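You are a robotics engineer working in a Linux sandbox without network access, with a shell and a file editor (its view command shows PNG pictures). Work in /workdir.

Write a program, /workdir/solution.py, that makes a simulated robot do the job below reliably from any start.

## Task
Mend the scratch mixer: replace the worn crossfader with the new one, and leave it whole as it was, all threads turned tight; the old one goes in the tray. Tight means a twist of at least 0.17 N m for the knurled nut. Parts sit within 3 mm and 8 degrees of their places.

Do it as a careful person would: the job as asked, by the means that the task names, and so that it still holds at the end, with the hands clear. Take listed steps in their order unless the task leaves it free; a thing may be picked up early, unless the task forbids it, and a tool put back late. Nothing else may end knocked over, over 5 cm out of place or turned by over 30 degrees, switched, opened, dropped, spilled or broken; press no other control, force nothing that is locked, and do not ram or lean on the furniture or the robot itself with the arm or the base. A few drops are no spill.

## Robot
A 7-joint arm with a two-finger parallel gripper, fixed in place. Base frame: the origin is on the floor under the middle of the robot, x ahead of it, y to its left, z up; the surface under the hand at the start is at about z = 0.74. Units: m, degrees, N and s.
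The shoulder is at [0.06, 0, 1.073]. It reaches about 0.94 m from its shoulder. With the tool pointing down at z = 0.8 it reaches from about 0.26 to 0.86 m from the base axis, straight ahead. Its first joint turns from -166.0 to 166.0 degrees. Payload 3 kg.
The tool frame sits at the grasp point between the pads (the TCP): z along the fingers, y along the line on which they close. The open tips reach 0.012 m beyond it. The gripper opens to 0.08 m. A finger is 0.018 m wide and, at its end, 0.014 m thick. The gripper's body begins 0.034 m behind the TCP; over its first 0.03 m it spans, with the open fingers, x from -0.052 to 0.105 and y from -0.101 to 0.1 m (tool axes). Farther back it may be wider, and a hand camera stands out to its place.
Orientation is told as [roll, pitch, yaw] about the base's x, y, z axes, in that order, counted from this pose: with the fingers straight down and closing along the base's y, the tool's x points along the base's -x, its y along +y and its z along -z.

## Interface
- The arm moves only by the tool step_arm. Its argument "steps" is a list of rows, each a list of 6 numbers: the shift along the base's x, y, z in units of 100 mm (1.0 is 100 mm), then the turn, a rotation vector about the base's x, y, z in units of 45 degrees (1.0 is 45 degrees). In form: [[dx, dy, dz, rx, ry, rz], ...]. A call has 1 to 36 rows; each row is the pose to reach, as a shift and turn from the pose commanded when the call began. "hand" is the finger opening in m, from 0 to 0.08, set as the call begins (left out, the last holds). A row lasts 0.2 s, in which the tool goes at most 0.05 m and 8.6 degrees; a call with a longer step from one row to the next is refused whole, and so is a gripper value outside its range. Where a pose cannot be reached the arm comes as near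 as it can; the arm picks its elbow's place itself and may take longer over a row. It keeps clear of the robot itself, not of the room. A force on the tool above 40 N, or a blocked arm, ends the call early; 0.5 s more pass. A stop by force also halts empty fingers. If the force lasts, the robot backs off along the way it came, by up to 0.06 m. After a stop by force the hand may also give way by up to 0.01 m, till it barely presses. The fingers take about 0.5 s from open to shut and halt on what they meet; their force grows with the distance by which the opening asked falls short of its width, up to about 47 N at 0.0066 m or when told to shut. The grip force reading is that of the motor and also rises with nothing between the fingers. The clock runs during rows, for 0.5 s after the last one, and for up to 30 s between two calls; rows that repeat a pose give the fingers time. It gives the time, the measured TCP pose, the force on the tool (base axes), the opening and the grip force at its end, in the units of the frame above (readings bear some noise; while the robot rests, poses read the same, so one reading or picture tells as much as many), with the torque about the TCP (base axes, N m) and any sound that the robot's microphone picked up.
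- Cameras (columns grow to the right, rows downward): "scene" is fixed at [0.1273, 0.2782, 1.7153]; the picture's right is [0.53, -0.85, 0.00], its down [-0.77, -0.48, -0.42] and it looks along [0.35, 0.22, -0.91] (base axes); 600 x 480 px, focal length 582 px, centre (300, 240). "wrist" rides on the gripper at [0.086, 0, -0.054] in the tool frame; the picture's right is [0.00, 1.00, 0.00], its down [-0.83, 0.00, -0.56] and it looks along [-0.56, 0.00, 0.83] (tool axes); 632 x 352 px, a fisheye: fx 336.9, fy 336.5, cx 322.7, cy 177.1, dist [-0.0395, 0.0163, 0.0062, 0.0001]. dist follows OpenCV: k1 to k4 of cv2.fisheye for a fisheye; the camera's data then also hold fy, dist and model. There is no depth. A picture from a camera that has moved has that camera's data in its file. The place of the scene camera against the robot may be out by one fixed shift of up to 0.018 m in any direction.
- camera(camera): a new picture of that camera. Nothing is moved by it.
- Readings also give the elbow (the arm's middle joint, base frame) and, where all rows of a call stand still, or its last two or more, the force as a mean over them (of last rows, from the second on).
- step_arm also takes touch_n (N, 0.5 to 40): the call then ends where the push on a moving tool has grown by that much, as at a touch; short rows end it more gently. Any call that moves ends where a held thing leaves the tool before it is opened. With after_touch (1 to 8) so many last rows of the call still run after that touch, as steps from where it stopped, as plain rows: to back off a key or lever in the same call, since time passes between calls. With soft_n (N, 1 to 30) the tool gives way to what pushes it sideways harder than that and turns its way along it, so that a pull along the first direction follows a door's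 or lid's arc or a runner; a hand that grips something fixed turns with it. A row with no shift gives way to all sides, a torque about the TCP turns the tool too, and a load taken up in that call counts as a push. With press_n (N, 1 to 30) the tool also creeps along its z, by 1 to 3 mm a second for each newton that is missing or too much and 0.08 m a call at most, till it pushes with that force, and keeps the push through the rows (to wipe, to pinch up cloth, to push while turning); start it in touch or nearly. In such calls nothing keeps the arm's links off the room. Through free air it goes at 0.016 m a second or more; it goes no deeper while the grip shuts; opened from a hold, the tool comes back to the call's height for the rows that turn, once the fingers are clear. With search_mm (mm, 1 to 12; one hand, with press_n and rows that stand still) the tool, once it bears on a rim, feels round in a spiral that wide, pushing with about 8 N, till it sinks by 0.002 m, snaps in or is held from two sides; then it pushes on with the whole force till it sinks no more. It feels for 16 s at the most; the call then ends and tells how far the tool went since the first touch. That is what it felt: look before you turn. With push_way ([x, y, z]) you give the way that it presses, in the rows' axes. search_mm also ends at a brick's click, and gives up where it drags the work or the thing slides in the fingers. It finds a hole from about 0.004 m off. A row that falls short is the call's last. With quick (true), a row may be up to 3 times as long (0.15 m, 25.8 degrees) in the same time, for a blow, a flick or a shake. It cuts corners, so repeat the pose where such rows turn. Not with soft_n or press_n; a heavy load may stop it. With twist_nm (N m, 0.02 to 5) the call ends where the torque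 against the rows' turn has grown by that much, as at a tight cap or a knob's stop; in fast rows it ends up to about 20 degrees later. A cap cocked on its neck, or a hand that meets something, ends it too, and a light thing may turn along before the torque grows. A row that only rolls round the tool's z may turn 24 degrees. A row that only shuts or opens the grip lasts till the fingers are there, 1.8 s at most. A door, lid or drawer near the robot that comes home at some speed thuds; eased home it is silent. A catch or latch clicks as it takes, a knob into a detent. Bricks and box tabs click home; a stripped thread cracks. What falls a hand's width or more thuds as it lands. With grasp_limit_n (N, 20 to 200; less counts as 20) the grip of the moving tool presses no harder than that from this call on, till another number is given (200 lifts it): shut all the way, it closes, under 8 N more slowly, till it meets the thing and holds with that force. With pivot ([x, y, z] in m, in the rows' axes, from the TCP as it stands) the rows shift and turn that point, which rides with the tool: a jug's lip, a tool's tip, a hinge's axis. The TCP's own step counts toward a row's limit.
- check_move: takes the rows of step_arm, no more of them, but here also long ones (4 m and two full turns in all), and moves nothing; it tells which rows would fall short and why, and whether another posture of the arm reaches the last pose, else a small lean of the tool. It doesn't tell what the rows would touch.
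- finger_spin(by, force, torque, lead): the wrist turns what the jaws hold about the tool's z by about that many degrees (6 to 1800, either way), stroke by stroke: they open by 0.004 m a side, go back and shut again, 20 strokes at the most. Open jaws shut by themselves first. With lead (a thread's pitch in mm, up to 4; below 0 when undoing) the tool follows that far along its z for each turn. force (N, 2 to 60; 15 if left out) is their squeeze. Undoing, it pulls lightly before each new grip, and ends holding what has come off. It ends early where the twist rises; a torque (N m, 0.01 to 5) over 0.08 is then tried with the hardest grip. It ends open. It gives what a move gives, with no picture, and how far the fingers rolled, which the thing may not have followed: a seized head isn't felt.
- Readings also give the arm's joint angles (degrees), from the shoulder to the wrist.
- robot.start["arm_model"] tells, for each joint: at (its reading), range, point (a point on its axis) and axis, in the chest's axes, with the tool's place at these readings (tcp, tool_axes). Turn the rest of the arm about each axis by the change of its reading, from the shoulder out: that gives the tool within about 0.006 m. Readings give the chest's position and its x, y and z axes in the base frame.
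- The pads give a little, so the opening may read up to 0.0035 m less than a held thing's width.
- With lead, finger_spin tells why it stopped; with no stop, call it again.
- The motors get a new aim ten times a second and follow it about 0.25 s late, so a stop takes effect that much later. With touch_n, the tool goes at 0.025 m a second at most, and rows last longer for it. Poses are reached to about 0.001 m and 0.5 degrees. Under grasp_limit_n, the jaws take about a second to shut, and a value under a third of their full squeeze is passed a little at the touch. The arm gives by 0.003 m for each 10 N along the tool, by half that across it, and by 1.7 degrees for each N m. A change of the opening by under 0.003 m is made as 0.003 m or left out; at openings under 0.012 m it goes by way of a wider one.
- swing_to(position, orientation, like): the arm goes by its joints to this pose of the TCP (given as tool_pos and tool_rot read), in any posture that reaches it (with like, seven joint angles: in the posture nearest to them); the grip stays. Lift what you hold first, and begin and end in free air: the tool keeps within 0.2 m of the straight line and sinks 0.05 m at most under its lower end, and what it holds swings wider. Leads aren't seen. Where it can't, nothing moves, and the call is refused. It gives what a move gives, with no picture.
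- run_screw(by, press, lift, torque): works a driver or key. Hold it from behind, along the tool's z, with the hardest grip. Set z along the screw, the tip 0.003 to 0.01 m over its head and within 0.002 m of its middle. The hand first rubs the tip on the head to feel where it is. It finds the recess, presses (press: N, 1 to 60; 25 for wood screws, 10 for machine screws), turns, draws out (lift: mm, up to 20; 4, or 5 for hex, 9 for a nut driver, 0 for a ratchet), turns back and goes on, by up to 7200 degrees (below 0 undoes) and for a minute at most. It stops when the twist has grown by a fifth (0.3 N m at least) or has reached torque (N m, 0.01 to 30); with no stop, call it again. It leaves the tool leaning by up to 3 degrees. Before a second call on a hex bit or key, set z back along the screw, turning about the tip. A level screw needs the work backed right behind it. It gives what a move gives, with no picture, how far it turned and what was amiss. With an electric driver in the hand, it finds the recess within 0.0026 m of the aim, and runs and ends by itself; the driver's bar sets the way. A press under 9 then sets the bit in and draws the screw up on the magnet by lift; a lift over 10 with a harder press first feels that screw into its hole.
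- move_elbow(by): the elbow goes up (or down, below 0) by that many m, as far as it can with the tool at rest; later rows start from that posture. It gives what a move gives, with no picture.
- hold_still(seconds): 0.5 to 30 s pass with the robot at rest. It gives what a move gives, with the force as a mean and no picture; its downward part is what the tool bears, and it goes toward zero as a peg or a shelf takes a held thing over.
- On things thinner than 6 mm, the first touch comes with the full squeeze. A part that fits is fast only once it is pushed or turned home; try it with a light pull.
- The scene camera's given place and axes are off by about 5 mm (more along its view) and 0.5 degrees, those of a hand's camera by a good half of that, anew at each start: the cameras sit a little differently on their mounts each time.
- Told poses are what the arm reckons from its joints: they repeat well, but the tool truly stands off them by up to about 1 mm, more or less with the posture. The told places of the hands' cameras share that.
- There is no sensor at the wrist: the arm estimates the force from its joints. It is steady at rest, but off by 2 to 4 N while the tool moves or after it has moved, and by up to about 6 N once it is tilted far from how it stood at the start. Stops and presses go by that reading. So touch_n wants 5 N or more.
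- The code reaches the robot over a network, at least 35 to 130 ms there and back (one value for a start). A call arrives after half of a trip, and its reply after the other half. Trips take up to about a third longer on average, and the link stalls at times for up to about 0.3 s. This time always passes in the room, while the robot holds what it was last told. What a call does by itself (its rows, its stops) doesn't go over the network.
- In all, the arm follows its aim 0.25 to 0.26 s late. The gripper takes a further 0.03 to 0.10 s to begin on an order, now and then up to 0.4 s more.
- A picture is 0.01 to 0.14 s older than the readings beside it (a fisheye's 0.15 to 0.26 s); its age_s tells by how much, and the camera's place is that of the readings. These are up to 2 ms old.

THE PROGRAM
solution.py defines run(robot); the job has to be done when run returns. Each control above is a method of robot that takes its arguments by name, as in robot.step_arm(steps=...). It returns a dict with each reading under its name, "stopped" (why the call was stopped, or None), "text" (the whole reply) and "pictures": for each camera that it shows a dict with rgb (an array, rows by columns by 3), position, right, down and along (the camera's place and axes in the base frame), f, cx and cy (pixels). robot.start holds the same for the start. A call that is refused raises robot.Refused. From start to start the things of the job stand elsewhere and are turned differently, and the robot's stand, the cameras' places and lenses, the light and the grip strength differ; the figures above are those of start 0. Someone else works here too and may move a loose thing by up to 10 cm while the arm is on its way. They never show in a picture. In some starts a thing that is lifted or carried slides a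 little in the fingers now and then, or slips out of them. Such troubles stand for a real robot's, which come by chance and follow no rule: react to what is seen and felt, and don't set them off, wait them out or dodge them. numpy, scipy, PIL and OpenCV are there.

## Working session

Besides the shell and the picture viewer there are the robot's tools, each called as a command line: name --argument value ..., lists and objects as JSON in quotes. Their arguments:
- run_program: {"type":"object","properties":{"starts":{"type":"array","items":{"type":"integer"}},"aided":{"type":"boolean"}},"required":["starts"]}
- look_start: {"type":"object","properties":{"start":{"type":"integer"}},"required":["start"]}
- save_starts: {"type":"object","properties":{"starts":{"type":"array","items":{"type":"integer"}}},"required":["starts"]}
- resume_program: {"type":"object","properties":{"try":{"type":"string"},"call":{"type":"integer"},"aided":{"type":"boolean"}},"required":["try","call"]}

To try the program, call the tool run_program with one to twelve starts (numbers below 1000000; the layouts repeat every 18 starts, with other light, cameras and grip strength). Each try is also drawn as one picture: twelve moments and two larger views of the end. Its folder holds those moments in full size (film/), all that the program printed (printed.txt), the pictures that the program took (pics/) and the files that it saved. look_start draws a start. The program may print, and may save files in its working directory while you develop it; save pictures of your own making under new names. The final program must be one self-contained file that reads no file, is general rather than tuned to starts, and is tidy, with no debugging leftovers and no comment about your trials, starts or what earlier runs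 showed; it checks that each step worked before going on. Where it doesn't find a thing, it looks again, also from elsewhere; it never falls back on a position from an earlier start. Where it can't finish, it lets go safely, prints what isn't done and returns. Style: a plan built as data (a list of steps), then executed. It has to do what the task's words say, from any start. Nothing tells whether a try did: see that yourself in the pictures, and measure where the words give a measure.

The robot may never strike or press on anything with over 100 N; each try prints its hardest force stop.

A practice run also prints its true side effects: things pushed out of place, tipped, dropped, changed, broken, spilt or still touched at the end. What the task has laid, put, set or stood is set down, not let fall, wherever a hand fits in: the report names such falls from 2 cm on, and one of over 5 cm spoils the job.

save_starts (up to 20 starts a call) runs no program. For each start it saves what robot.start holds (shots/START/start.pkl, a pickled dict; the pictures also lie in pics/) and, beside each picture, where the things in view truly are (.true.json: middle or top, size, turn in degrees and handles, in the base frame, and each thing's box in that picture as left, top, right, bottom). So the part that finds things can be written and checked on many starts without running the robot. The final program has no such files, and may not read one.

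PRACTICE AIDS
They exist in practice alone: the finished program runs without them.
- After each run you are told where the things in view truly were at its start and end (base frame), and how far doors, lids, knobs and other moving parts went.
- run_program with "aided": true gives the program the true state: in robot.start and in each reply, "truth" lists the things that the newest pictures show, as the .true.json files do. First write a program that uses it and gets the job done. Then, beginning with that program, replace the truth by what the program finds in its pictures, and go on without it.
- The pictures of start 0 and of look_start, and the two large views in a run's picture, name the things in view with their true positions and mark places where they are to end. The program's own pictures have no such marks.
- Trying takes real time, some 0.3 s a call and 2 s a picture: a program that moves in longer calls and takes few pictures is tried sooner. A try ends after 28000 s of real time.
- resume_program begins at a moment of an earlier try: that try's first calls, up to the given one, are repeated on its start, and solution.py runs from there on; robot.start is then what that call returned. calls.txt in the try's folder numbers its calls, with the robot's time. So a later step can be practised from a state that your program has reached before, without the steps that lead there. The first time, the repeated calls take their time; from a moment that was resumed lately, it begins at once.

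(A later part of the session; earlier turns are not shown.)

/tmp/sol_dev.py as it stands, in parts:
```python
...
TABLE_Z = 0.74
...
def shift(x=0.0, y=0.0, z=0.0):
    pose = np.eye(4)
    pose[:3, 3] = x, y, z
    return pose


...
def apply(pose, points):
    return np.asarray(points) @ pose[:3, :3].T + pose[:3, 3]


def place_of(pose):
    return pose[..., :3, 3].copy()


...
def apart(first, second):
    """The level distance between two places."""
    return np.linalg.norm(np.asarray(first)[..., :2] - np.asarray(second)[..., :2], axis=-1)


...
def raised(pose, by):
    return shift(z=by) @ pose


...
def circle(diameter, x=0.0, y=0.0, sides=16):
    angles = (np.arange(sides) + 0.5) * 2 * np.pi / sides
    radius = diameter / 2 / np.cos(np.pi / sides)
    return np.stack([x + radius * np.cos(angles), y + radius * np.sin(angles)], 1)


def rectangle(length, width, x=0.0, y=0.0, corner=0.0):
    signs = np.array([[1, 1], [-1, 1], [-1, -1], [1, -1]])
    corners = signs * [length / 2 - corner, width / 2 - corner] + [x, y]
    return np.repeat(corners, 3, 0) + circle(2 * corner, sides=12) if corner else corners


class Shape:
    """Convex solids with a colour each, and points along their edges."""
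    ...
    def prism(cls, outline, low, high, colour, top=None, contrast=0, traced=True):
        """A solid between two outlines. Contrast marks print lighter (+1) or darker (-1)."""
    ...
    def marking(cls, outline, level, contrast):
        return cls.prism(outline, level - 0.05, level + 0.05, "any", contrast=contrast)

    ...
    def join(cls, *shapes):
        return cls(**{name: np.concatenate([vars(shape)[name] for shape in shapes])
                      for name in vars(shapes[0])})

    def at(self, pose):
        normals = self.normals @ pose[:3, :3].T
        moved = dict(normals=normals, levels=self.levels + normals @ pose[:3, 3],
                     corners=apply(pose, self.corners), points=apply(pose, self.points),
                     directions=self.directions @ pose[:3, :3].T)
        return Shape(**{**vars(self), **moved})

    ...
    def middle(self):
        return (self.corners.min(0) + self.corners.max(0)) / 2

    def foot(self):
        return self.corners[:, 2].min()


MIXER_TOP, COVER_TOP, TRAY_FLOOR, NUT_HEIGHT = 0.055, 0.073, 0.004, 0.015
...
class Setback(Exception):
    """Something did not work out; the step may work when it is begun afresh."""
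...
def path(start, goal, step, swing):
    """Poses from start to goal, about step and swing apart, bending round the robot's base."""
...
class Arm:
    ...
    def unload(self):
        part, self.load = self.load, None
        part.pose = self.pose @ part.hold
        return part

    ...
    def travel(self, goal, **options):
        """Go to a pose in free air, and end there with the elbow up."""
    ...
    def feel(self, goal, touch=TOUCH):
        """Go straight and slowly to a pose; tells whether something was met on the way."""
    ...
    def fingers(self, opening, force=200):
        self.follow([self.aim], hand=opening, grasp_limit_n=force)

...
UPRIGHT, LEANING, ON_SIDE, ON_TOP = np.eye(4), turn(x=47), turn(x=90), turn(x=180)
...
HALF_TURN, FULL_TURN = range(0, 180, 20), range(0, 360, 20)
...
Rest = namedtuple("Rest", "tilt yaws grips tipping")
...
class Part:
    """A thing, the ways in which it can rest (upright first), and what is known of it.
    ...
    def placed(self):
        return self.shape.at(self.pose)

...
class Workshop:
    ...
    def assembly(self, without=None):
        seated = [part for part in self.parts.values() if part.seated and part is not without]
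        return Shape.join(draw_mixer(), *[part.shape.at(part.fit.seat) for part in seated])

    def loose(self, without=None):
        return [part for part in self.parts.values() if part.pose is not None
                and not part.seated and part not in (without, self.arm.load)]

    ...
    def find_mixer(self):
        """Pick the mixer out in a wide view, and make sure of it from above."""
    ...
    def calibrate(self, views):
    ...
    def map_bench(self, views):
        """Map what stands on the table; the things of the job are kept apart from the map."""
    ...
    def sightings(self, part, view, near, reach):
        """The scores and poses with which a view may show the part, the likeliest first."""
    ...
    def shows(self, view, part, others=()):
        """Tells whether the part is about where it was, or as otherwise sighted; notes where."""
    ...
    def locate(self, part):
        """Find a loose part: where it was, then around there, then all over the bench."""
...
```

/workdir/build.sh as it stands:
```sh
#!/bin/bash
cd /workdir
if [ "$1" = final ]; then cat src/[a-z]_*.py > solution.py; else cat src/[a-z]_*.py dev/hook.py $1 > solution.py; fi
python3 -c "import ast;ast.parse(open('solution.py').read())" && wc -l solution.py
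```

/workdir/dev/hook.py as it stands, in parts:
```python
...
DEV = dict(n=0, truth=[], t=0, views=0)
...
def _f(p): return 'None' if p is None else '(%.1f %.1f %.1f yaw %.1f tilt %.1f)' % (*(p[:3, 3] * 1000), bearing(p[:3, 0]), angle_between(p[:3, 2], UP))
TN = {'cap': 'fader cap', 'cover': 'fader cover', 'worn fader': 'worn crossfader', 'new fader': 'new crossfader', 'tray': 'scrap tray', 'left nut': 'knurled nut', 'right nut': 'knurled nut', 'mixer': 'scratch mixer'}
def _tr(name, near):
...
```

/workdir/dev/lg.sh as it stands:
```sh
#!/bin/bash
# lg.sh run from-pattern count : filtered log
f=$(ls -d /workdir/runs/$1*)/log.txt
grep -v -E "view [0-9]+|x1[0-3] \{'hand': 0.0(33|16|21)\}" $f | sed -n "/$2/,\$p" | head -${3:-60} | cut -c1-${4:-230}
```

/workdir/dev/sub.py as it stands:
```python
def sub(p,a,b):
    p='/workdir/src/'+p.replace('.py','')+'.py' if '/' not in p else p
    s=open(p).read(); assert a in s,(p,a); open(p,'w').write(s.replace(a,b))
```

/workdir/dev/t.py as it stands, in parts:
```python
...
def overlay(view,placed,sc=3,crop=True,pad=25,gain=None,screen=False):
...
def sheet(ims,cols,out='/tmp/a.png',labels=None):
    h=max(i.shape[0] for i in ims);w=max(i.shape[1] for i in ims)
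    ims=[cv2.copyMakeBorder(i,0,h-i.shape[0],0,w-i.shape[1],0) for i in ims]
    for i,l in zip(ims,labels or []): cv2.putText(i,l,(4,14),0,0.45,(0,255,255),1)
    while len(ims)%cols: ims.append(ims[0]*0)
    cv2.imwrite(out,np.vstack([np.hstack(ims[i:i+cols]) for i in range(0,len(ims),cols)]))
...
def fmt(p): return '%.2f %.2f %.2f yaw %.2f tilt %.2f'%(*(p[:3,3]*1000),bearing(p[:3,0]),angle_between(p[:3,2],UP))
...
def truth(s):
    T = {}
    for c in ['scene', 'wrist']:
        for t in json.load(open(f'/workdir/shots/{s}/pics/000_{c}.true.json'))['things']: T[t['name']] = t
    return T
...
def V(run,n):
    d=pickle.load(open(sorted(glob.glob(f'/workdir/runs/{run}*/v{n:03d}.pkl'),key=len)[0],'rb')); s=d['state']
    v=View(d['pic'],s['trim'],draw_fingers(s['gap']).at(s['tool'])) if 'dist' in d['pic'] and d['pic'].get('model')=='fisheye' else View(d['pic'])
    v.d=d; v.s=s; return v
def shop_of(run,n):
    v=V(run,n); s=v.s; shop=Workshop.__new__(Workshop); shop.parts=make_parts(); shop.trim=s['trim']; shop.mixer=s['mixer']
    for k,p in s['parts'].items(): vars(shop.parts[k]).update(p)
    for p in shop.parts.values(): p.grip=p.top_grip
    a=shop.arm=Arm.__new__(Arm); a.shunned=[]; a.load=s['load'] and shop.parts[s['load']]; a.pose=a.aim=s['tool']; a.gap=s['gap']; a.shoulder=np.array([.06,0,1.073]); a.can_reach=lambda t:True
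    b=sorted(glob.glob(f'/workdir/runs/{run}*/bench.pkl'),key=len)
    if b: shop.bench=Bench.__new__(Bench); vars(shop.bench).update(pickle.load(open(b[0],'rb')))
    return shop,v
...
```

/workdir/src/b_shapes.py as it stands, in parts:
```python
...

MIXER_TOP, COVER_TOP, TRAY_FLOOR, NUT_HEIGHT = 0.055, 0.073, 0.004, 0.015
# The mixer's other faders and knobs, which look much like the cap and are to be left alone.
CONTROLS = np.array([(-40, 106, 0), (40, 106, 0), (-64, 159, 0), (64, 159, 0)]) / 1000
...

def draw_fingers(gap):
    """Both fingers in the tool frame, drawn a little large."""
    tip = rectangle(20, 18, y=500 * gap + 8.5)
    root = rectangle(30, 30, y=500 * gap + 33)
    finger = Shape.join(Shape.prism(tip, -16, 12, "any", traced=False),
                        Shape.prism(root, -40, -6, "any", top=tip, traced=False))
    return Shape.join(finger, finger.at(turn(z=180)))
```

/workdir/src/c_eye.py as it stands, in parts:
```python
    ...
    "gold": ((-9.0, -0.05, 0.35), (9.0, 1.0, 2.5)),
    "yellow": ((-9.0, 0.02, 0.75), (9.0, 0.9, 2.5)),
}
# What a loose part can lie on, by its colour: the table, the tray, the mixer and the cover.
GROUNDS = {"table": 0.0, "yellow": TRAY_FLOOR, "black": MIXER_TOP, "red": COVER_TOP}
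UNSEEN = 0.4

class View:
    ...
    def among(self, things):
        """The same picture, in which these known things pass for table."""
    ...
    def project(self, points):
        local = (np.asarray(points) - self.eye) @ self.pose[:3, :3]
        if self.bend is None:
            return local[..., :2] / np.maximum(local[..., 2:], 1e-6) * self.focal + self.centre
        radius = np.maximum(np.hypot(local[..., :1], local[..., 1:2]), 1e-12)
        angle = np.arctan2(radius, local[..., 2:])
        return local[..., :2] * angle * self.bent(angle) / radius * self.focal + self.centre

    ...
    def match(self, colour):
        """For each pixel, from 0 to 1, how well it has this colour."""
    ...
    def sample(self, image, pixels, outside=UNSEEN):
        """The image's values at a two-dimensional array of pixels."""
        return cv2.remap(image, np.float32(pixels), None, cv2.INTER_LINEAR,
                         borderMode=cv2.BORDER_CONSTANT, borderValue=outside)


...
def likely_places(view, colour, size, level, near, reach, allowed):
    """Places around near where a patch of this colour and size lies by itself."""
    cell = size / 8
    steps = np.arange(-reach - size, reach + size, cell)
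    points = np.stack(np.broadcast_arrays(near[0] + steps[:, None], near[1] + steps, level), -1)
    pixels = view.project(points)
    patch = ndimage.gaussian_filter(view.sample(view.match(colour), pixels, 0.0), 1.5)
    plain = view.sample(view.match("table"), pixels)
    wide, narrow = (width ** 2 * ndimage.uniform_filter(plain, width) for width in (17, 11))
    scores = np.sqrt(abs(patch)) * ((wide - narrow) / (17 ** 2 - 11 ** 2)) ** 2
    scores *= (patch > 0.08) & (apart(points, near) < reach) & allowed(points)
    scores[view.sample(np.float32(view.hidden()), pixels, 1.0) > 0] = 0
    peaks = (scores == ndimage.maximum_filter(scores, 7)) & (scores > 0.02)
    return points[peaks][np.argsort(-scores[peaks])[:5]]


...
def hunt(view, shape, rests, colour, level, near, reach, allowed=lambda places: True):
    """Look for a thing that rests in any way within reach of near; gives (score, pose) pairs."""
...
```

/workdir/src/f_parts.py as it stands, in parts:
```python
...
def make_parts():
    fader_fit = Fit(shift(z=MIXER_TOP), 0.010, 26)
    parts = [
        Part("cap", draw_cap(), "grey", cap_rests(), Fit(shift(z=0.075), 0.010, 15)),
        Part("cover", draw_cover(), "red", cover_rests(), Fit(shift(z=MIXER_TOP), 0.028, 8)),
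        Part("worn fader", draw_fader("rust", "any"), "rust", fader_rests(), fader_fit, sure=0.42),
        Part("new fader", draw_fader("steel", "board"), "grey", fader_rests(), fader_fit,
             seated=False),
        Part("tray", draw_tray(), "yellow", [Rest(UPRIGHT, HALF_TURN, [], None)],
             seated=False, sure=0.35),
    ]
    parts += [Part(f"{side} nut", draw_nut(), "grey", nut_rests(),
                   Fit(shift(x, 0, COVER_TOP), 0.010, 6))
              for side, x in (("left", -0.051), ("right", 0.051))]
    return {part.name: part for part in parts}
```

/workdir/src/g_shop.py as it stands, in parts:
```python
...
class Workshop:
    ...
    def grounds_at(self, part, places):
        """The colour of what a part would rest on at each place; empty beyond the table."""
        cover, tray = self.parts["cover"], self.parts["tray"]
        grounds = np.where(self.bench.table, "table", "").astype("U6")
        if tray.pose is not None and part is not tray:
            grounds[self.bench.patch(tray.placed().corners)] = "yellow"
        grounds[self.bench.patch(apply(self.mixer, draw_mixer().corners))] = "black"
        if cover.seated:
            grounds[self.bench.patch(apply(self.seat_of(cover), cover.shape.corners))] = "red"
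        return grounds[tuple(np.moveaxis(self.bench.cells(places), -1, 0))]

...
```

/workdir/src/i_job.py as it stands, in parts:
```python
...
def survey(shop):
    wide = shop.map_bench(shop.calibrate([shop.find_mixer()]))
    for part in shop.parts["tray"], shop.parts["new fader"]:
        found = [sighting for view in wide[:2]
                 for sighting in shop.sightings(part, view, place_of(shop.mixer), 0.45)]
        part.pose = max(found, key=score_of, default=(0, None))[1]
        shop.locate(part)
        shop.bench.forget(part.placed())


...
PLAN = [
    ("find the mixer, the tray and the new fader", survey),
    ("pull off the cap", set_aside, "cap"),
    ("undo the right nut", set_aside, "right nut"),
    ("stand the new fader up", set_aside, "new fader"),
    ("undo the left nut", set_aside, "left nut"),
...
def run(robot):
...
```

View /workdir/start0/pics/000_scene.png

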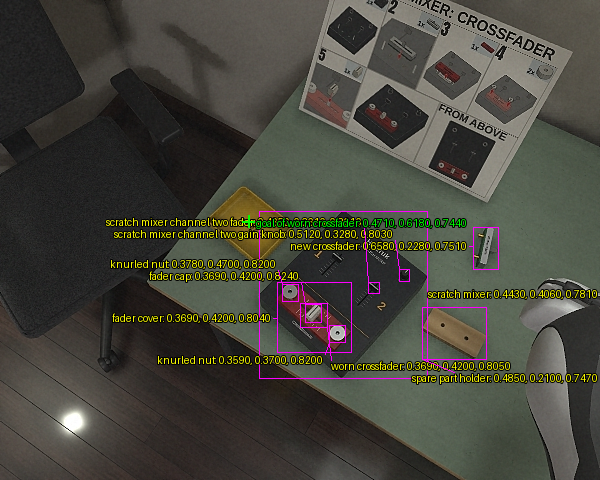

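```bash
cd /workdir; nproc; cat > dev/regr.py <<'E'
import sys
exec(open('/workdir/dev/t.py').read())
import re,os
from multiprocessing import Pool
def job(run):
    log=open(f'/workdir/runs/{run}/log.txt').read().split('\n')
    out=[]; last=None; wide=[]
    views=[int(re.search(r'view (\d+)',l).group(1)) for l in log[:[i for i,l in enumerate(log) if 'sightings tray' in l][0]] if ' view ' in l]
    wide=views[-6:]
    end=[int(re.search(r'view (\d+)',l).group(1)) for l in log[[i for i,l in enumerate(log) if 'pull off the cap' in l][0]:] if ' view ' in l][0]
    ref=V(run,end).s['parts']
    for name in ('tray','new fader'):
        res=[]
        for n in wide[:2]:
            shop,v=shop_of(run,n); p=shop.parts[name]
            if name!='tray': shop.parts['tray'].pose=ref['tray']['pose']
            shop.mixer=V(run,end).s['mixer']
            res+=shop.sightings(p,v,place_of(shop.mixer),0.45)
        t=apply(ref[name]['pose'],p.shape.middle())
        good=[s for s,q in res if apart(apply(q,p.shape.middle()),t)<0.03]; bad=[s for s,q in res if apart(apply(q,p.shape.middle()),t)>=0.03]
        out.append('%s %.2f/%.2f'%(name[:4],max(good,default=0),max(bad,default=0)))
    return run+' '+' '.join(out)
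if __name__=='__main__':
    cv2.setNumThreads(1)
    runs=sorted(os.path.basename(r) for pat in sys.argv[1:] for r in glob.glob(f'/workdir/runs/{pat}_*'))
    with Pool(os.cpu_count()) as p:
        for l in p.imap(job,runs): print(l)
E
export OMP_NUM_THREADS=1 OPENBLAS_NUM_THREADS=1
time python3 dev/regr.py 038 042 046 > /tmp/r_old.txt
python3 - <<'E'
exec(open('/workdir/dev/sub.py').read())
sub('c_eye','''    patch = ndimage.gaussian_filter(view.sample(view.match(colour), pixels, 0.0), 1.5)
    plain = view.sample(view.match("table"), pixels)
''','''    plain = view.sample(view.match("table"), pixels)
    patch = ndimage.gaussian_filter(view.sample(view.match(colour), pixels, 0.0) * (1 - plain), 1.5)
''')
E
python3 dev/regr.py 038 042 046 > /tmp/r_new.txt; paste /tmp/r_old.txt <(cut -d' ' -f2- /tmp/r_new.txt)
```

```text
2
038_start64 tray 0.51/0.00 new  0.56/0.46	tray 0.51/0.00 new  0.56/0.43
038_start65 tray 0.38/0.27 new  0.54/0.41	tray 0.38/0.27 new  0.54/0.51
038_start66 tray 0.45/0.00 new  0.64/0.54	tray 0.45/0.00 new  0.64/0.55
038_start67 tray 0.55/0.33 new  0.61/0.41	tray 0.55/0.23 new  0.65/0.42
038_start68 tray 0.57/0.35 new  0.75/0.50	tray 0.57/0.35 new  0.75/0.49
038_start69 tray 0.40/0.00 new  0.75/0.53	tray 0.40/0.00 new  0.75/0.53
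038_start70 tray 0.60/0.22 new  0.58/0.53	tray 0.60/0.22 new  0.58/0.53
038_start71 tray 0.53/0.00 new  0.00/0.48	tray 0.53/0.00 new  0.74/0.48
038_start72 tray 0.49/0.00 new  0.00/0.53	tray 0.49/0.00 new  0.53/0.53
038_start73 tray 0.53/0.32 new  0.52/0.47	tray 0.53/0.32 new  0.52/0.46
038_start74 tray 0.51/0.23 new  0.67/0.40	tray 0.51/0.23 new  0.67/0.40
038_start75 tray 0.61/0.29 new  0.73/0.45	tray 0.61/0.29 new  0.73/0.46
042_start76 tray 0.57/0.00 new  0.00/0.55	tray 0.57/0.00 new  0.73/0.55
042_start77 tray 0.58/0.00 new  0.00/0.50	tray 0.58/0.00 new  0.71/0.50
042_start78 tray 0.42/0.00 new  0.73/0.50	tray 0.41/0.00 new  0.73/0.53
042_start79 tray 0.52/0.24 new  0.66/0.44	tray 0.52/0.24 new  0.66/0.44
042_start80 tray 0.53/0.00 new  0.69/0.43	tray 0.53/0.00 new  0.69/0.43
042_start81 tray 0.40/0.00 new  0.57/0.48	tray 0.40/0.21 new  0.57/0.49
042_start82 tray 0.54/0.26 new  0.60/0.42	tray 0.54/0.26 new  0.60/0.44
042_start83 tray 0.36/0.24 new  0.62/0.55	tray 0.36/0.24 new  0.62/0.54
042_start84 tray 0.48/0.00 new  0.64/0.56	tray 0.48/0.00 new  0.64/0.55
042_start85 tray 0.54/0.00 new  0.00/0.36	tray 0.54/0.00 new  0.59/0.39
042_start86 tray 0.59/0.35 new  0.75/0.52	tray 0.59/0.35 new  0.76/0.52
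042_start87 tray 0.36/0.00 new  0.70/0.51	tray 0.36/0.00 new  0.72/0.54
046_start1002 tray 0.48/0.00 new  0.00/0.50	tray 0.48/0.00 new  0.59/0.58
real	2m47.369s
user	5m19.668s
sys	0m0.623s
```

```bash
cd /workdir; for r in runs/038_* runs/042_* runs/046_*; do echo "$(basename $r) $(sed -n '1,/pull off the cap/p' $r/log.txt | grep shows | sed -E 's/^\[[^]]*\] shows //; s/\(.*//; s/new fader/F/; s/tray/T/' | tr -d "\n'" | cut -c1-220)"; done
```

```text
038_start64 T True 0.68 [0.68] F True 0.67 [0.67, 0.57] 
038_start65 T True 0.43 [0.43] F True 0.66 [0.66, 0.56] 
038_start66 T True 0.50 [0.50] F True 0.70 [0.70, 0.60] 
038_start67 T True 0.60 [0.60] F True 0.69 [0.69, 0.59] 
038_start68 T True 0.52 [0.52] F True 0.72 [0.72, 0.63] 
038_start69 T True 0.25 [0.53] F True 0.68 [0.68, 0.59] 
038_start70 T True 0.54 [0.54] F True 0.70 [0.70, 0.60] 
038_start71 T True 0.53 [0.53] F False 0.18 [] F True 0.14 [0.73, 0.63] 
038_start72 T True 0.48 [0.48] F False 0.00 [] F False 0.01 [] F False 0.00 [] F False 0.00 [] F False 0.21 [] F True 0.00 [0.67, 0.57] 
038_start73 T True 0.52 [0.52] F True 0.74 [0.74, 0.65] 
038_start74 T True 0.53 [0.53] F True 0.77 [0.77, 0.67] 
038_start75 T True 0.61 [0.61] F True 0.32 [0.70, 0.61] 
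042_start76 T True 0.71 [0.71] F False 0.20 [] F False 0.17 [] F False 0.20 [] F False 0.20 [] F False 0.00 [] F False 0.22 [] F False 0.24 [] F False 0.27 [] F True 0.10 [0.77, 0.67] 
042_start77 T True 0.55 [0.55] F False 0.19 [] F False 0.20 [] F False 0.35 [0.38, 0.34, 0.33, 0.32] F True 0.09 [0.72, 0.63] 
042_start78 T True 0.55 [0.55] F True 0.79 [0.79, 0.67] 
042_start79 T True 0.50 [0.50] F True 0.75 [0.75, 0.67] 
042_start80 T True 0.46 [0.47] F True 0.78 [0.78, 0.69] 
042_start81 T True 0.48 [0.48] F True 0.73 [0.73, 0.66] 
042_start82 T True 0.38 [0.38] F True 0.72 [0.72, 0.62] 
042_start83 T True 0.59 [0.60] F True 0.69 [0.69, 0.60] 
042_start84 T True 0.60 [0.59] F True 0.70 [0.70, 0.60] 
042_start85 T True 0.46 [0.46] F False 0.16 [] F False 0.00 [] F False 0.15 [] F False 0.11 [] F False 0.10 [] F True 0.00 [0.67, 0.58] 
042_start86 T True 0.56 [0.56] F True 0.73 [0.73, 0.64] 
042_start87 T True 0.44 [0.44] F True 0.62 [0.62, 0.55] 
046_start1002 T True 0.54 [0.54] F False 0.31 [0.37, 0.32, 0.31, 0.26] F False 0.31 [0.32, 0.22] F False 0.44 [] F False 0.29 [] F False 0.27 [] F False 0.36 [0.32, 0.18] F False 0.32 [] F False 0.35 [] F True 0.18 [0.68, 0.59] 
```

```bash
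cd /workdir; python3 - <<'E'
exec(open('/workdir/dev/t.py').read())
for s in range(18):
    T=truth(s); m=T.get('scratch mixer'); h=T.get('spare part holder'); f=T.get('new crossfader')
    print(s, m and m['centre'][:2], 'holder', h and (h['centre'][:2],h['yaw'], round(float(apart(h['centre'],m['centre'])),2) if m else None), 'fader', f and (f['centre'],f['tilt']))
E
```

```text
0 [0.443, 0.406] holder ([0.485, 0.21], -90.0, 0.2) fader ([0.658, 0.228, 0.751], 90)
1 [0.652, 0.472] holder ([0.585, 0.26], -90.0, 0.22) fader ([0.725, 0.285, 0.751], 90)
2 [0.687, 0.442] holder None fader ([0.465, 0.373, 0.751], 90)
3 [0.68, 0.472] holder None fader ([0.472, 0.348, 0.751], 90)
4 [0.534, 0.285] holder ([0.585, 0.11], -90.0, 0.18) fader ([0.489, 0.091, 0.751], 90)
5 [0.583, 0.288] holder ([0.585, 0.11], -90.0, 0.18) fader ([0.486, 0.094, 0.751], 90)
6 [0.514, 0.431] holder ([0.535, 0.26], -90.0, 0.17) fader ([0.623, 0.198, 0.751], 90)
7 [0.657, 0.383] holder ([0.585, 0.21], -90.0, 0.19) fader ([0.674, 0.088, 0.751], 90)
8 [0.672, 0.458] holder ([0.685, 0.26], -90.0, 0.2) fader ([0.578, 0.275, 0.751], 90)
9 [0.623, 0.301] holder None fader ([0.737, 0.008, 0.751], 90)
10 [0.73, -0.12] holder ([0.562, -0.194], -135.0, 0.18) fader ([0.636, -0.324, 0.751], 90)
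11 [0.594, 0.395] holder ([0.635, 0.21], -90.0, 0.19) fader ([0.724, 0.216, 0.751], 90)
12 [0.474, 0.456] holder ([0.485, 0.26], -90.0, 0.2) fader ([0.393, 0.242, 0.751], 90)
13 [0.676, 0.358] holder None fader ([0.68, 0.113, 0.751], 90)
14 [0.631, 0.406] holder None fader ([0.635, 0.124, 0.751], 90)
15 [0.613, 0.358] holder None fader ([0.619, 0.056, 0.751], 90)
16 [0.531, 0.298] holder ([0.585, 0.11], -90.0, 0.2) fader ([0.49, 0.023, 0.751], 90)
17 [0.491, 0.415] holder None fader ([0.602, 0.229, 0.751], 90)
```

```bash
cd /workdir; python3 - <<'E'
exec(open('/workdir/dev/sub.py').read())
sub('b_shapes','''MIXER_TOP, COVER_TOP, TRAY_FLOOR, NUT_HEIGHT = 0.055, 0.073, 0.004, 0.015
''','''MIXER_TOP, COVER_TOP, TRAY_FLOOR, HOLDER_TOP, NUT_HEIGHT = 0.055, 0.073, 0.004, 0.014, 0.015
''')
sub('b_shapes','''def draw_fingers(gap):''','''def draw_holder():
    return Shape.join(Shape.prism(rectangle(100, 45), 0, 14, "wood"),
                      *[Shape.marking(circle(6, x), 14, -1) for x in (-22, 22)])


def draw_fingers(gap):''')
sub('c_eye','''    "yellow": ((-9.0, 0.02, 0.75), (9.0, 0.9, 2.5)),
''','''    "yellow": ((-9.0, 0.02, 0.75), (9.0, 0.9, 2.5)),
    "wood": ((-0.9, -0.14, 0.3), (9.0, 0.02, 0.8)),
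''')
E
cat > dev/hold.py <<'E'
import sys
exec(open('/workdir/dev/t.py').read())
import re,os
from multiprocessing import Pool
def job(run):
    log=open(f'/workdir/runs/{run}/log.txt').read().split('\n')
    views=[int(re.search(r'view (\d+)',l).group(1)) for l in log[:[i for i,l in enumerate(log) if 'sightings tray' in l][0]] if ' view ' in l]
    wide=views[-6:]
    h=truth(int(run.split('start')[1])%18).get('spare part holder')
    sh=draw_holder(); out=[]; best=(0,None,None)
    for n in wide:
        shop,v=shop_of(run,n)
        v2=v.among(shop.assembly().at(shop.mixer))
        f=hunt(v2,sh,[(UPRIGHT,HALF_TURN)],'wood',TABLE_Z,place_of(shop.mixer),0.4)
        f=sorted(f,key=score_of,reverse=True)
        out.append(','.join('%.2f'%s for s,p in f[:2]))
        if f and f[0][0]>best[0]: best=(*f[0],v)
    s,p,v=best
    tone=v.sample(v.tones,v.project(apply(p,[[(x,y,.014) for x in (-.04,0,.04) for y in (-.012,.012)]])))[0].mean(0)
    return run+' '+' | '.join(out)+' -> '+fmt(p)+' true '+str(h and h['centre'][:2])+str(np.round(tone,2)), overlay(v,sh.at(p),240)
if __name__=='__main__':
    cv2.setNumThreads(1)
    runs=sorted(os.path.basename(r) for pat in sys.argv[1:] for r in glob.glob(f'/workdir/runs/{pat}_*'))
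    ims=[]
    with Pool(os.cpu_count()) as p:
        for l,im in p.imap(job,runs): print(l); ims.append(im)
    sheet(ims,5,labels=runs)
E
export OMP_NUM_THREADS=1 OPENBLAS_NUM_THREADS=1; time python3 dev/hold.py 038 042 046
```

```text
038_start64 0.87,0.26 | 0.83,0.13 | 0.80,0.12 | 0.83,0.36 | 0.80,0.28 |  -> 560.39 -195.66 740.00 yaw 44.99 tilt 0.00 true [0.562, -0.194][ 0.02 -0.04  0.54]
038_start65 0.76,0.20 | 0.79,0.07 | 0.72,0.27 | 0.86,0.31 | 0.72 |  -> 634.87 208.62 740.00 yaw 90.26 tilt 0.00 true [0.635, 0.21][ 0.12 -0.04  0.52]
038_start66 0.88,0.20 | 0.84,0.13 | 0.81,0.22 | 0.84,0.30 | 0.80 | 0.76 -> 484.57 256.69 740.00 yaw 90.18 tilt 0.00 true [0.485, 0.26][ 0.13 -0.05  0.53]
038_start67 0.67,0.22 | 0.72,0.24 | 0.72 | 0.83,0.33 | 0.22 |  -> 748.96 148.61 740.00 yaw 58.98 tilt 0.00 true None[-0.15 -0.04  0.55]
038_start68 0.86,0.25 | 0.84,0.01 | 0.82,0.08 | 0.83,0.23 | 0.81,0.27 |  -> 583.18 208.52 740.00 yaw 89.75 tilt 0.00 true None[ 0.11 -0.04  0.52]
038_start69 0.86,0.27 | 0.89,0.08 | 0.85 | 0.85,0.26 | 0.77 |  -> 632.75 158.48 740.00 yaw 90.12 tilt 0.00 true None[ 0.04 -0.04  0.53]
038_start70 0.81,0.23 | 0.83,0.11 | 0.81,0.27 | 0.79,0.29 | 0.85,0.33 |  -> 584.89 108.12 740.00 yaw 90.02 tilt 0.00 true [0.585, 0.11][-0.17 -0.06  0.48]
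038_start71 0.88,0.12 | 0.89,0.25 | 0.82,0.39 | 0.86,0.31 | 0.89 | 0.58 -> 534.00 211.67 740.00 yaw 90.28 tilt 0.00 true None[ 0.   -0.07  0.43]
038_start72 0.78,0.07 | 0.81,0.37 | 0.76 | 0.78,0.18 | 0.82 | 0.74,0.25 -> 485.59 209.78 740.00 yaw 90.42 tilt 0.00 true [0.485, 0.21][ 0.03 -0.06  0.47]
038_start73 0.82,0.31 | 0.80,0.16 | 0.77,0.13 | 0.80,0.22 | 0.78 |  -> 582.28 260.29 740.00 yaw 89.97 tilt 0.00 true [0.585, 0.26][ 0.07 -0.04  0.53]
038_start74 0.85,0.16 | 0.81,0.09 | 0.75,0.00 | 0.81,0.32 | 0.77 |  -> 589.16 258.16 740.00 yaw 91.10 tilt 0.00 true None[ 0.06 -0.04  0.53]
038_start75 0.90,0.24 | 0.88,0.23 | 0.82,0.08 | 0.85,0.24 | 0.87 |  -> 587.26 257.76 740.00 yaw 90.00 tilt 0.00 true None[ 0.04 -0.04  0.54]
042_start76 0.88,0.16 | 0.88,0.35 | 0.86,0.23 | 0.88,0.24 | 0.89 |  -> 586.70 108.71 740.00 yaw 90.49 tilt 0.00 true [0.585, 0.11][-0.22 -0.06  0.48]
042_start77 0.85,0.17 | 0.86,0.24 | 0.83,0.23 | 0.87,0.26 | 0.84,0.14 |  -> 585.52 112.97 740.00 yaw 90.02 tilt 0.00 true [0.585, 0.11][ 0.06 -0.04  0.53]
042_start78 0.88,0.14 | 0.85,0.16 | 0.83,0.18 | 0.86,0.29 | 0.84 |  -> 532.63 258.88 740.00 yaw 90.27 tilt 0.00 true [0.535, 0.26][ 0.08 -0.04  0.54]
042_start79 0.86,0.28 | 0.82,0.26 | 0.79,0.08 | 0.82,0.24 | 0.75,0.12 |  -> 585.88 207.29 740.00 yaw 90.42 tilt 0.00 true [0.585, 0.21][ 0.06 -0.05  0.52]
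042_start80 0.85,0.28 | 0.85 | 0.81,0.08 | 0.85,0.28 | 0.60 |  -> 686.16 262.64 740.00 yaw 89.97 tilt 0.00 true [0.685, 0.26][ 0.08 -0.04  0.54]
042_start81 0.77,0.15 | 0.80,0.12 | 0.79,0.10 | 0.82,0.27 | 0.76,0.25 |  -> 634.75 106.12 740.00 yaw 89.96 tilt 0.00 true None[ 0.04 -0.04  0.53]
042_start82 0.87,0.38 | 0.83,0.24 | 0.83,0.03 | 0.86,0.28 | 0.83,0.30 |  -> 561.59 -192.27 740.00 yaw 45.49 tilt 0.00 true [0.562, -0.194][ 0.03 -0.05  0.53]
042_start83 0.84,0.24 | 0.83,0.06 | 0.81,0.24 | 0.87,0.41 | 0.75 |  -> 635.94 209.18 740.00 yaw 89.94 tilt 0.00 true [0.635, 0.21][ 0.11 -0.04  0.54]
042_start84 0.88,0.28 | 0.84 | 0.83,0.24 | 0.85,0.29 | 0.84 | 0.70 -> 482.21 260.38 740.00 yaw 89.83 tilt 0.00 true [0.485, 0.26][ 0.04 -0.05  0.55]
042_start85 0.63,0.21 | 0.68,0.33 | 0.70,0.01 | 0.72,0.13 | 0.29,0.28 |  -> 754.43 137.47 740.00 yaw 58.98 tilt 0.00 true None[-0.11 -0.05  0.53]
042_start86 0.88,0.32 | 0.87,0.29 | 0.86,0.18 | 0.86,0.34 | 0.85 |  -> 583.65 208.78 740.00 yaw 89.96 tilt 0.00 true None[ 0.06 -0.04  0.54]
042_start87 0.84,0.00 | 0.86 | 0.79,0.25 | 0.83,0.30 | 0.77 |  -> 635.94 157.18 740.00 yaw 90.30 tilt 0.00 true None[ 0.01 -0.04  0.54]
046_start1002 0.84,0.16 | 0.80 | 0.77 | 0.82,0.26 | 0.82 | 0.63 -> 485.00 259.54 740.00 yaw 90.37 tilt 0.00 true [0.485, 0.26][ 0.02 -0.05  0.53]
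real	0m22.126s
user	0m41.538s
sys	0m1.172s
```

```bash
cd /workdir; python3 - <<'E'
exec(open('/workdir/dev/sub.py').read())
sub('c_eye','''# What a loose part can lie on, by its colour: the table, the tray, the mixer and the cover.
GROUNDS = {"table": 0.0, "yellow": TRAY_FLOOR, "black": MIXER_TOP, "red": COVER_TOP}
''','''# What a loose part can lie on, by its colour: table, tray, spare part holder, mixer and cover.
GROUNDS = {"table": 0.0, "yellow": TRAY_FLOOR, "wood": HOLDER_TOP, "black": MIXER_TOP,
           "red": COVER_TOP}
''')
sub('f_parts','''             seated=False, sure=0.35),
''','''             seated=False, sure=0.35),
        Part("holder", draw_holder(), "wood", [Rest(UPRIGHT, HALF_TURN, [], None)], seated=False),
''')
sub('g_shop','''        cover, tray = self.parts["cover"], self.parts["tray"]
        grounds = np.where(self.bench.table, "table", "").astype("U6")
        if tray.pose is not None and part is not tray:
            grounds[self.bench.patch(tray.placed().corners)] = "yellow"
''','''        cover = self.parts["cover"]
        grounds = np.where(self.bench.table, "table", "").astype("U6")
        for other in self.loose(without=part):
            if not other.fit:
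                grounds[self.bench.patch(other.placed().corners)] = other.colour
''')
sub('i_job','''    wide = shop.map_bench(shop.calibrate([shop.find_mixer()]))
    for part in shop.parts["tray"], shop.parts["new fader"]:
        found = [sighting for view in wide[:2]
                 for sighting in shop.sightings(part, view, place_of(shop.mixer), 0.45)]
        part.pose = max(found, key=score_of, default=(0, None))[1]
        shop.locate(part)
''','''    wide = shop.map_bench(shop.calibrate([shop.find_mixer()]))[:2]

    def sighted(part):
        return [sighting for view in wide
                for sighting in shop.sightings(part, view, place_of(shop.mixer), 0.45)]

    shop.shows(wide[0], shop.parts["holder"], sighted(shop.parts["holder"]))
    for part in shop.parts["tray"], shop.parts["new fader"]:
        part.pose = max(sighted(part), key=score_of, default=(0, None))[1]
        shop.locate(part)
''')
sub('../dev/hook.py' if 0 else '/workdir/dev/hook.py',"'mixer': 'scratch mixer'}","'mixer': 'scratch mixer', 'holder': 'spare part holder'}")
E
cat > dev/onholder.py <<'E'

# ---- dev: let each part fall on the holder once
_park = park
DONE = set()
def park(shop):
    arm, part = shop.arm, shop.arm.load
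    if part.name in DONE or part.name == 'left nut' and 0: return _park(shop)
    DONE.add(part.name)
    rng = DEV.setdefault('rng', np.random.default_rng(int(abs(shop.mixer[:2, 3] @ [1e5, 1e7]))))
    h = shop.parts['holder'].pose
    place = apply(h, (rng.uniform(-.035, .035), rng.uniform(-.012, .012), 0.014))
    now = arm.pose @ part.hold
    goal = shift(*(place - part.shape.at(now).middle())[:2], place[2] + rng.uniform(0.005, 0.03) - part.shape.at(now).foot()) @ arm.pose
    arm.travel(raised(goal, 0.05)); arm.feel(goal)
    log('>>>>> DROP', part.name, _f(arm.pose @ part.hold))
    arm.unload(); part.pose = raised(part.pose, 0.08); arm.fingers(min(0.08, part.grip.width + 0.02))
    raise Setback('dropped ' + part.name)
PLAN[:] = PLAN[:6]
E
./build.sh dev/onholder.py
```

```text
1779 solution.py
```

run_program --starts '[12,7,4]'

```text
start 12: the program ran to its end; ended at 462 s after 259 calls; force stops 0; side effects: none; picture: runs/047_start12/film.png
truly, at the start (base frame, m): scratch mixer middle [0.474, 0.456, 0.781], turned -76.0 degrees; fader cover middle [0.4, 0.438, 0.804], turned -76.0 degrees; fader cap middle [0.4, 0.438, 0.824], turned -76.0 degrees; new crossfader middle [0.393, 0.242, 0.751], turned -145.0 degrees; knurled nut middle [0.388, 0.488, 0.82], turned -76.0 degrees; knurled nut middle [0.412, 0.388, 0.82], turned -76.0 degrees; worn crossfader middle [0.4, 0.438, 0.805], turned -76.0 degrees; scrap tray top [0.502, 0.661, 0.744], turned -88.0 degrees; grille cap middle [0.53, 0.04, 0.75], turned -90.0 degrees; ear pad middle [0.625, 0.035, 0.749], turned -90.0 degrees; speaker driver middle [0.435, 0.04, 0.748], turned -90.0 degrees; ear cup middle [0.555, -0.091, 0.753], turned -90.0 degrees; felt ring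 middle [0.435, -0.04, 0.749], turned -90.0 degrees; spare part holder middle [0.485, 0.26, 0.747], turned -90.0 degrees; leaflet middle [0.824, -0.13, 0.873], turned -90.0 degrees; handle stem middle [0.476, -0.278, 0.757], turned -25.0 degrees
truly, at the end (base frame, m): scratch mixer middle [0.473, 0.455, 0.781], turned -76.0 degrees; fader cover middle [0.58, 0.147, 0.749], turned -150.0 degrees; fader cap middle [0.44, 0.146, 0.749], turned -59.0 degrees; new crossfader middle [0.579, 0.225, 0.765], turned 180.0 degrees; knurled nut middle [0.38, 0.266, 0.748], turned -141.0 degrees; worn crossfader middle [0.399, 0.436, 0.805], turned -76.0 degrees; scrap tray top [0.502, 0.661, 0.744], turned -88.0 degrees; grille cap middle [0.53, 0.04, 0.75], turned -90.0 degrees; ear pad middle [0.625, 0.035, 0.749], turned -90.0 degrees; speaker driver middle [0.435, 0.04, 0.748], turned -90.0 degrees; spare part holder middle [0.485, 0.26, 0.747], turned -90.0 degrees; felt ring middle [0.435, -0.04, 0.749], turned -90.0 degrees; ear cup middle [0.555, -0.091, 0.753], turned -90.0 degrees; scratch mixer channel two gain knob middle [0.568, 0.412, 0.803], turned to 0.0 degrees (shut -140.0, open 140.0); scratch mixer channel two fader middle [0.511, 0.423, 0.801], slid to 0.036 (shut 0.0, open 0.045); leaflet middle [0.791, 0.365, 0.873], turned -84.0 degrees
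truly, parts that move: scratch mixer channel two fader slides from 0 (shut) to 45 (open) mm: 36 at the start, 36 to 36 on the way, 36 at the end; scratch mixer channel one fader slides from 0 (shut) to 45 (open) mm: 36 at the start, 36 to 36 on the way, 36 at the end; scratch mixer channel two gain knob turns from -140 (shut) to 140 (open) degrees: 0 at the start, 0 to 0 on the way, 0 at the end; scratch mixer channel one gain knob turns from -140 (shut) to 140 (open) degrees: 0 at the start, 0 to 0 on the way, 0 at the end
pull off the cap: dropped cap
undo the right nut: dropped right nut
stand the new fader up: dropped new fader
undo the left nut: dropped left nut
lift off the cover: dropped cover
Done: the new fader is in, the mixer is whole and the worn fader is in the tray.
t=462 calls=259 cpu=33

start 7: the program ran to its end; ended at 744 s after 514 calls; force stops 0; side effects: none; picture: runs/047_start7/film.png
truly, at the start (base frame, m): scratch mixer middle [0.657, 0.383, 0.781], turned -85.0 degrees; fader cover middle [0.581, 0.376, 0.804], turned -85.0 degrees; fader cap middle [0.581, 0.376, 0.824], turned -85.0 degrees; new crossfader middle [0.674, 0.088, 0.751], turned -74.0 degrees; knurled nut middle [0.576, 0.427, 0.82], turned -85.0 degrees; knurled nut middle [0.586, 0.325, 0.82], turned -85.0 degrees; worn crossfader middle [0.581, 0.376, 0.805], turned -85.0 degrees; scrap tray top [0.628, 0.59, 0.744], turned -83.0 degrees; spare part holder middle [0.585, 0.21, 0.747], turned -90.0 degrees; speaker driver middle [0.535, -0.01, 0.748], turned -90.0 degrees; scratch mixer channel two fader middle [0.69, 0.346, 0.801], slid to 0.036 (shut 0.0, open 0.045); grille cap middle [0.63, -0.01, 0.75], turned -90.0 degrees; scratch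 mixer channel two gain knob middle [0.745, 0.327, 0.803], turned to 0.0 degrees (shut -140.0, open 140.0); felt ring middle [0.535, -0.09, 0.749], turned -90.0 degrees; scratch mixer channel one fader middle [0.682, 0.426, 0.801], slid to 0.036 (shut 0.0, open 0.045); ear pad middle [0.725, -0.015, 0.749], turned -90.0 degrees
truly, at the end (base frame, m): scratch mixer middle [0.656, 0.383, 0.781], turned -85.0 degrees; fader cover middle [0.59, 0.236, 0.786], turned -85.0 degrees; fader cap middle [0.486, 0.167, 0.749], turned -30.0 degrees; new crossfader middle [0.467, 0.565, 0.765], turned -180.0 degrees; knurled nut middle [0.486, 0.246, 0.748], turned -122.0 degrees; worn crossfader middle [0.581, 0.376, 0.805], turned -85.0 degrees; scrap tray top [0.628, 0.59, 0.744], turned -83.0 degrees; end cap middle [0.464, -0.33, 0.76], turned -90.0 degrees; foam grip middle [0.52, -0.33, 0.76], turned -177.0 degrees; handle parts holder middle [0.52, -0.33, 0.748], turned -90.0 degrees; handle stem middle [0.576, -0.328, 0.757], turned -25.0 degrees
truly, parts that move: scratch mixer channel two fader slides from 0 (shut) to 45 (open) mm: 36 at the start, 36 to 36 on the way, 36 at the end; scratch mixer channel two gain knob turns from -140 (shut) to 140 (open) degrees: 0 at the start, 0 to 0 on the way, -0 at the end; scratch mixer channel one fader slides from 0 (shut) to 45 (open) mm: 36 at the start, 36 to 36 on the way, 36 at the end; scratch mixer channel one gain knob turns from -140 (shut) to 140 (open) degrees: 0 at the start, 0 to 0 on the way, -0 at the end
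pull off the cap: dropped cap
undo the right nut: dropped right nut
stand the new fader up: dropped new fader
undo the left nut: dropped left nut
lift off the cover: dropped cover
lift off the cover: the cover is not to be found
lift off the cover: the cover is not to be found
lift off the cover: the cover is not to be found
lift off the cover: the cover is not to be found
lift off the cover: the cover is not to be found
lift off the cover: the cover is not to be found
lift off the cover: the cover is not to be found
lift off the cover: the cover is not to be found
lift off the cover: the cover is not to be found
Not done: lift off the cover
t=744 calls=514 cpu=102

start 4: the program ran to its end; ended at 521 s after 300 calls; force stops 0; side effects: none; picture: runs/047_start4/film.png
truly, at the start (base frame, m): scratch mixer middle [0.534, 0.285, 0.781], turned -87.0 degrees; fader cover middle [0.458, 0.281, 0.804], turned -87.0 degrees; fader cap middle [0.458, 0.281, 0.824], turned -87.0 degrees; new crossfader middle [0.489, 0.091, 0.751], turned 64.0 degrees; knurled nut middle [0.455, 0.332, 0.82], turned -87.0 degrees; knurled nut middle [0.461, 0.23, 0.82], turned -87.0 degrees; worn crossfader middle [0.458, 0.281, 0.805], turned -87.0 degrees; scrap tray top [0.641, 0.503, 0.744], turned -62.0 degrees; scratch mixer channel two fader middle [0.565, 0.247, 0.801], slid to 0.036 (shut 0.0, open 0.045); scratch mixer channel two gain knob middle [0.619, 0.226, 0.803], turned to 0.0 degrees (shut -140.0, open 140.0); spare part holder middle [0.585, 0.11, 0.747], turned -90.0 degrees; scratch mixer channel one fader middle [0.561, 0.327, 0.801], slid to 0.036 (shut 0.0, open 0.045); scratch mixer channel one gain knob middle [0.612, 0.354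, 0.803], turned to 0.0 degrees (shut -140.0, open 140.0); speaker driver middle [0.535, -0.11, 0.748], turned -90.0 degrees; grille cap middle [0.63, -0.11, 0.75], turned -90.0 degrees; felt ring middle [0.535, -0.19, 0.749], turned -90.0 degrees
truly, at the end (base frame, m): scratch mixer middle [0.533, 0.285, 0.781], turned -87.0 degrees; fader cover middle [0.611, -0.022, 0.749], turned -135.0 degrees; fader cap middle [0.512, -0.001, 0.749], turned -105.0 degrees; new crossfader middle [0.713, 0.039, 0.765], turned 141.0 degrees; knurled nut middle [0.472, 0.119, 0.748], turned -108.0 degrees; knurled nut middle [0.712, 0.039, 0.748], turned -129.0 degrees; worn crossfader middle [0.457, 0.28, 0.805], turned -87.0 degrees; scrap tray top [0.641, 0.503, 0.744], turned -62.0 degrees; grille cap middle [0.63, -0.11, 0.75], turned -90.0 degrees; speaker driver middle [0.535, -0.11, 0.748], turned -90.0 degrees; spare part holder middle [0.586, 0.11, 0.747], turned -90.0 degrees; ear pad middle [0.725, -0.115, 0.749], turned -90.0 degrees; felt ring middle [0.535, -0.19, 0.749], turned -90.0 degrees; ear cup middle [0.655, -0.241, 0.753], turned -90.0 degrees; scratch mixer channel two gain knob middle [0.619, 0.226, 0.803], turned to 0.0 degrees (shut -140.0, open 140.0); scratch mixer channel two fader middle [0.565, 0.246, 0.801], slid to 0.036 (shut 0.0, open 0.045)
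truly, parts that move: scratch mixer channel two fader slides from 0 (shut) to 45 (open) mm: 36 at the start, 36 to 36 on the way, 36 at the end; scratch mixer channel two gain knob turns from -140 (shut) to 140 (open) degrees: 0 at the start, 0 to 0 on the way, 0 at the end; scratch mixer channel one fader slides from 0 (shut) to 45 (open) mm: 36 at the start, 36 to 36 on the way, 36 at the end; scratch mixer channel one gain knob turns from -140 (shut) to 140 (open) degrees: 0 at the start, 0 to 0 on the way, 0 at the end
pull off the cap: dropped cap
undo the right nut: dropped right nut
stand the new fader up: dropped new fader
stand the new fader up: the fingers met something on their way to the new fader
stand the new fader up: the new fader slipped out of the fingers
undo the left nut: dropped left nut
lift off the cover: dropped cover
Done: the new fader is in, the mixer is whole and the worn fader is in the tray.
t=521 calls=300 cpu=39
```

```bash
cd /workdir; dev/lg.sh 047_start7 "DROP cover" 24 200; python3 - <<'E'
exec(open('/workdir/dev/t.py').read())
import re
log=open('/workdir/runs/047_start7/log.txt').read().split('DROP cover')[1]
ns=[int(x) for x in re.findall(r'view (\d+)',log)][:4]
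ims=[]
for n in ns:
    v=V('047_start7',n); ims.append(np.uint8(np.clip((v.rgb-2)*200/np.percentile(v.rgb,99),0,255))[...,::-1].copy())
sheet(ims,2,labels=[str(n) for n in ns])
E
```

```text
[237  422.2] >>>>> DROP cover (589.7 235.8 780.1 yaw -84.7 tilt 0.6)
[238  423.6]    x1 {'hand': 0.0595} [589.6, 235.3, 795.0] [-0.1, -0.6, 95.3] F [1.0, -0.3, -0.7] gap 59.7 J 19 31 4 120 -3 28 -69 
[238  423.6] !!!!! SETBACK dropped cover
[239  424.6]    x1 {'hand': 0.0757} [589.7, 235.3, 795.0] [-0.1, -0.6, 95.4] F [1.0, -0.1, -0.4] gap 75.6 J 19 31 4 120 -3 28 -69 
[240  426.3]    x6  [588.9, 236.0, 865.2] [-0.1, -0.7, 95.3] F [-1.7, 1.0, -1.9] gap 75.6 J 18 22 5 121 -2 35 -69 
[241  426.3] chose cost 0.19 (best 0.19) (478.3 191.1 865.0 yaw -113.2 tilt 180.0) wind 0
[242  427.8]    x4 {'hand': 0.08} [477.6, 190.4, 864.8] [0.1, -0.2, 66.8] F [0.4, -0.3, -1.5] gap 79.8 J 22 7 2 145 0 27 -42 
[243  427.8] sightings cover []
[243  427.8] shows cover False 0.00 [] (589.7 235.8 860.1 yaw -84.7 tilt 0.6) 
[244  427.8] chose cost 0.02 (best 0.02) (568.8 209.3 940.0 yaw -128.2 tilt 180.0) wind -13
[245  430.1]    x6 {'hand': 0.08} [569.1, 208.5, 939.8] [-0.1, -0.1, 51.8] F [1.1, 0.4, -2.6] gap 79.8 J 21 10 0 126 0 43 -29 
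[246  430.1] sightings cover []
[247  430.1] chose cost 0.02 (best 0.02) (602.2 204.4 940.0 yaw -68.2 tilt 180.0) wind 48
[248  432.5]    x5 {'hand': 0.08} [602.1, 204.8, 940.1] [0.2, 0.0, 112.0] F [-1.1, 0.1, -2.5] gap 79.8 J 14 14 6 119 -2 45 -89 
[249  432.5] sightings cover [('0.36', '(587.7 237.6 754.0 yaw 96.6 tilt 0.0)')]
[250  432.5] chose cost 0.19 (best 0.19) (476.4 192.6 865.0 yaw -113.0 tilt 180.0) wind 0
[251  435.1]    x4 {'hand': 0.08} [476.6, 193.4, 865.3] [-0.4, 0.1, 66.9] F [1.6, 1.2, -1.5] gap 79.8 J 20 7 4 145 -1 27 -40 
[252  435.1] sightings cover []
[252  435.1] shows cover False 0.00 [] (589.7 235.8 860.1 yaw -84.7 tilt 0.6) 
[253  437.4]    x6 {'hand': 0.08} [358.7, 152.0, 1089.7] [0.3, -0.3, 22.9] F [1.3, 1.5, 0.0] gap 79.8 J 20 -40 6 152 4 67 0 
[254  437.4] sightings cover [('0.43', '(606.7 235.9 754.0 yaw 76.4 tilt 0.0)'), ('0.38', '(619.2 239.1 740.0 yaw 75.4 tilt 0.0)'), ('0.34', '(611.5 590.8 744.0 yaw 112.3 tilt 0.0)')]
[255  437.4] chose cost 0.20 (best 0.20) (507.3 195.8 865.0 yaw -158.9 tilt 180.0) wind -45
[256  440.4]    x6 {'hand': 0.08} [507.3, 196.0, 864.8] [-0.3, 0.0, 21.1] F [-2.3, 0.3, -2.2] gap 79.8 J 16 11 7 139 -3 29 5 
[257  440.4] sightings cover [('0.32', '(631.3 236.9 740.0 yaw 70.1 tilt 0.0)')]
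```

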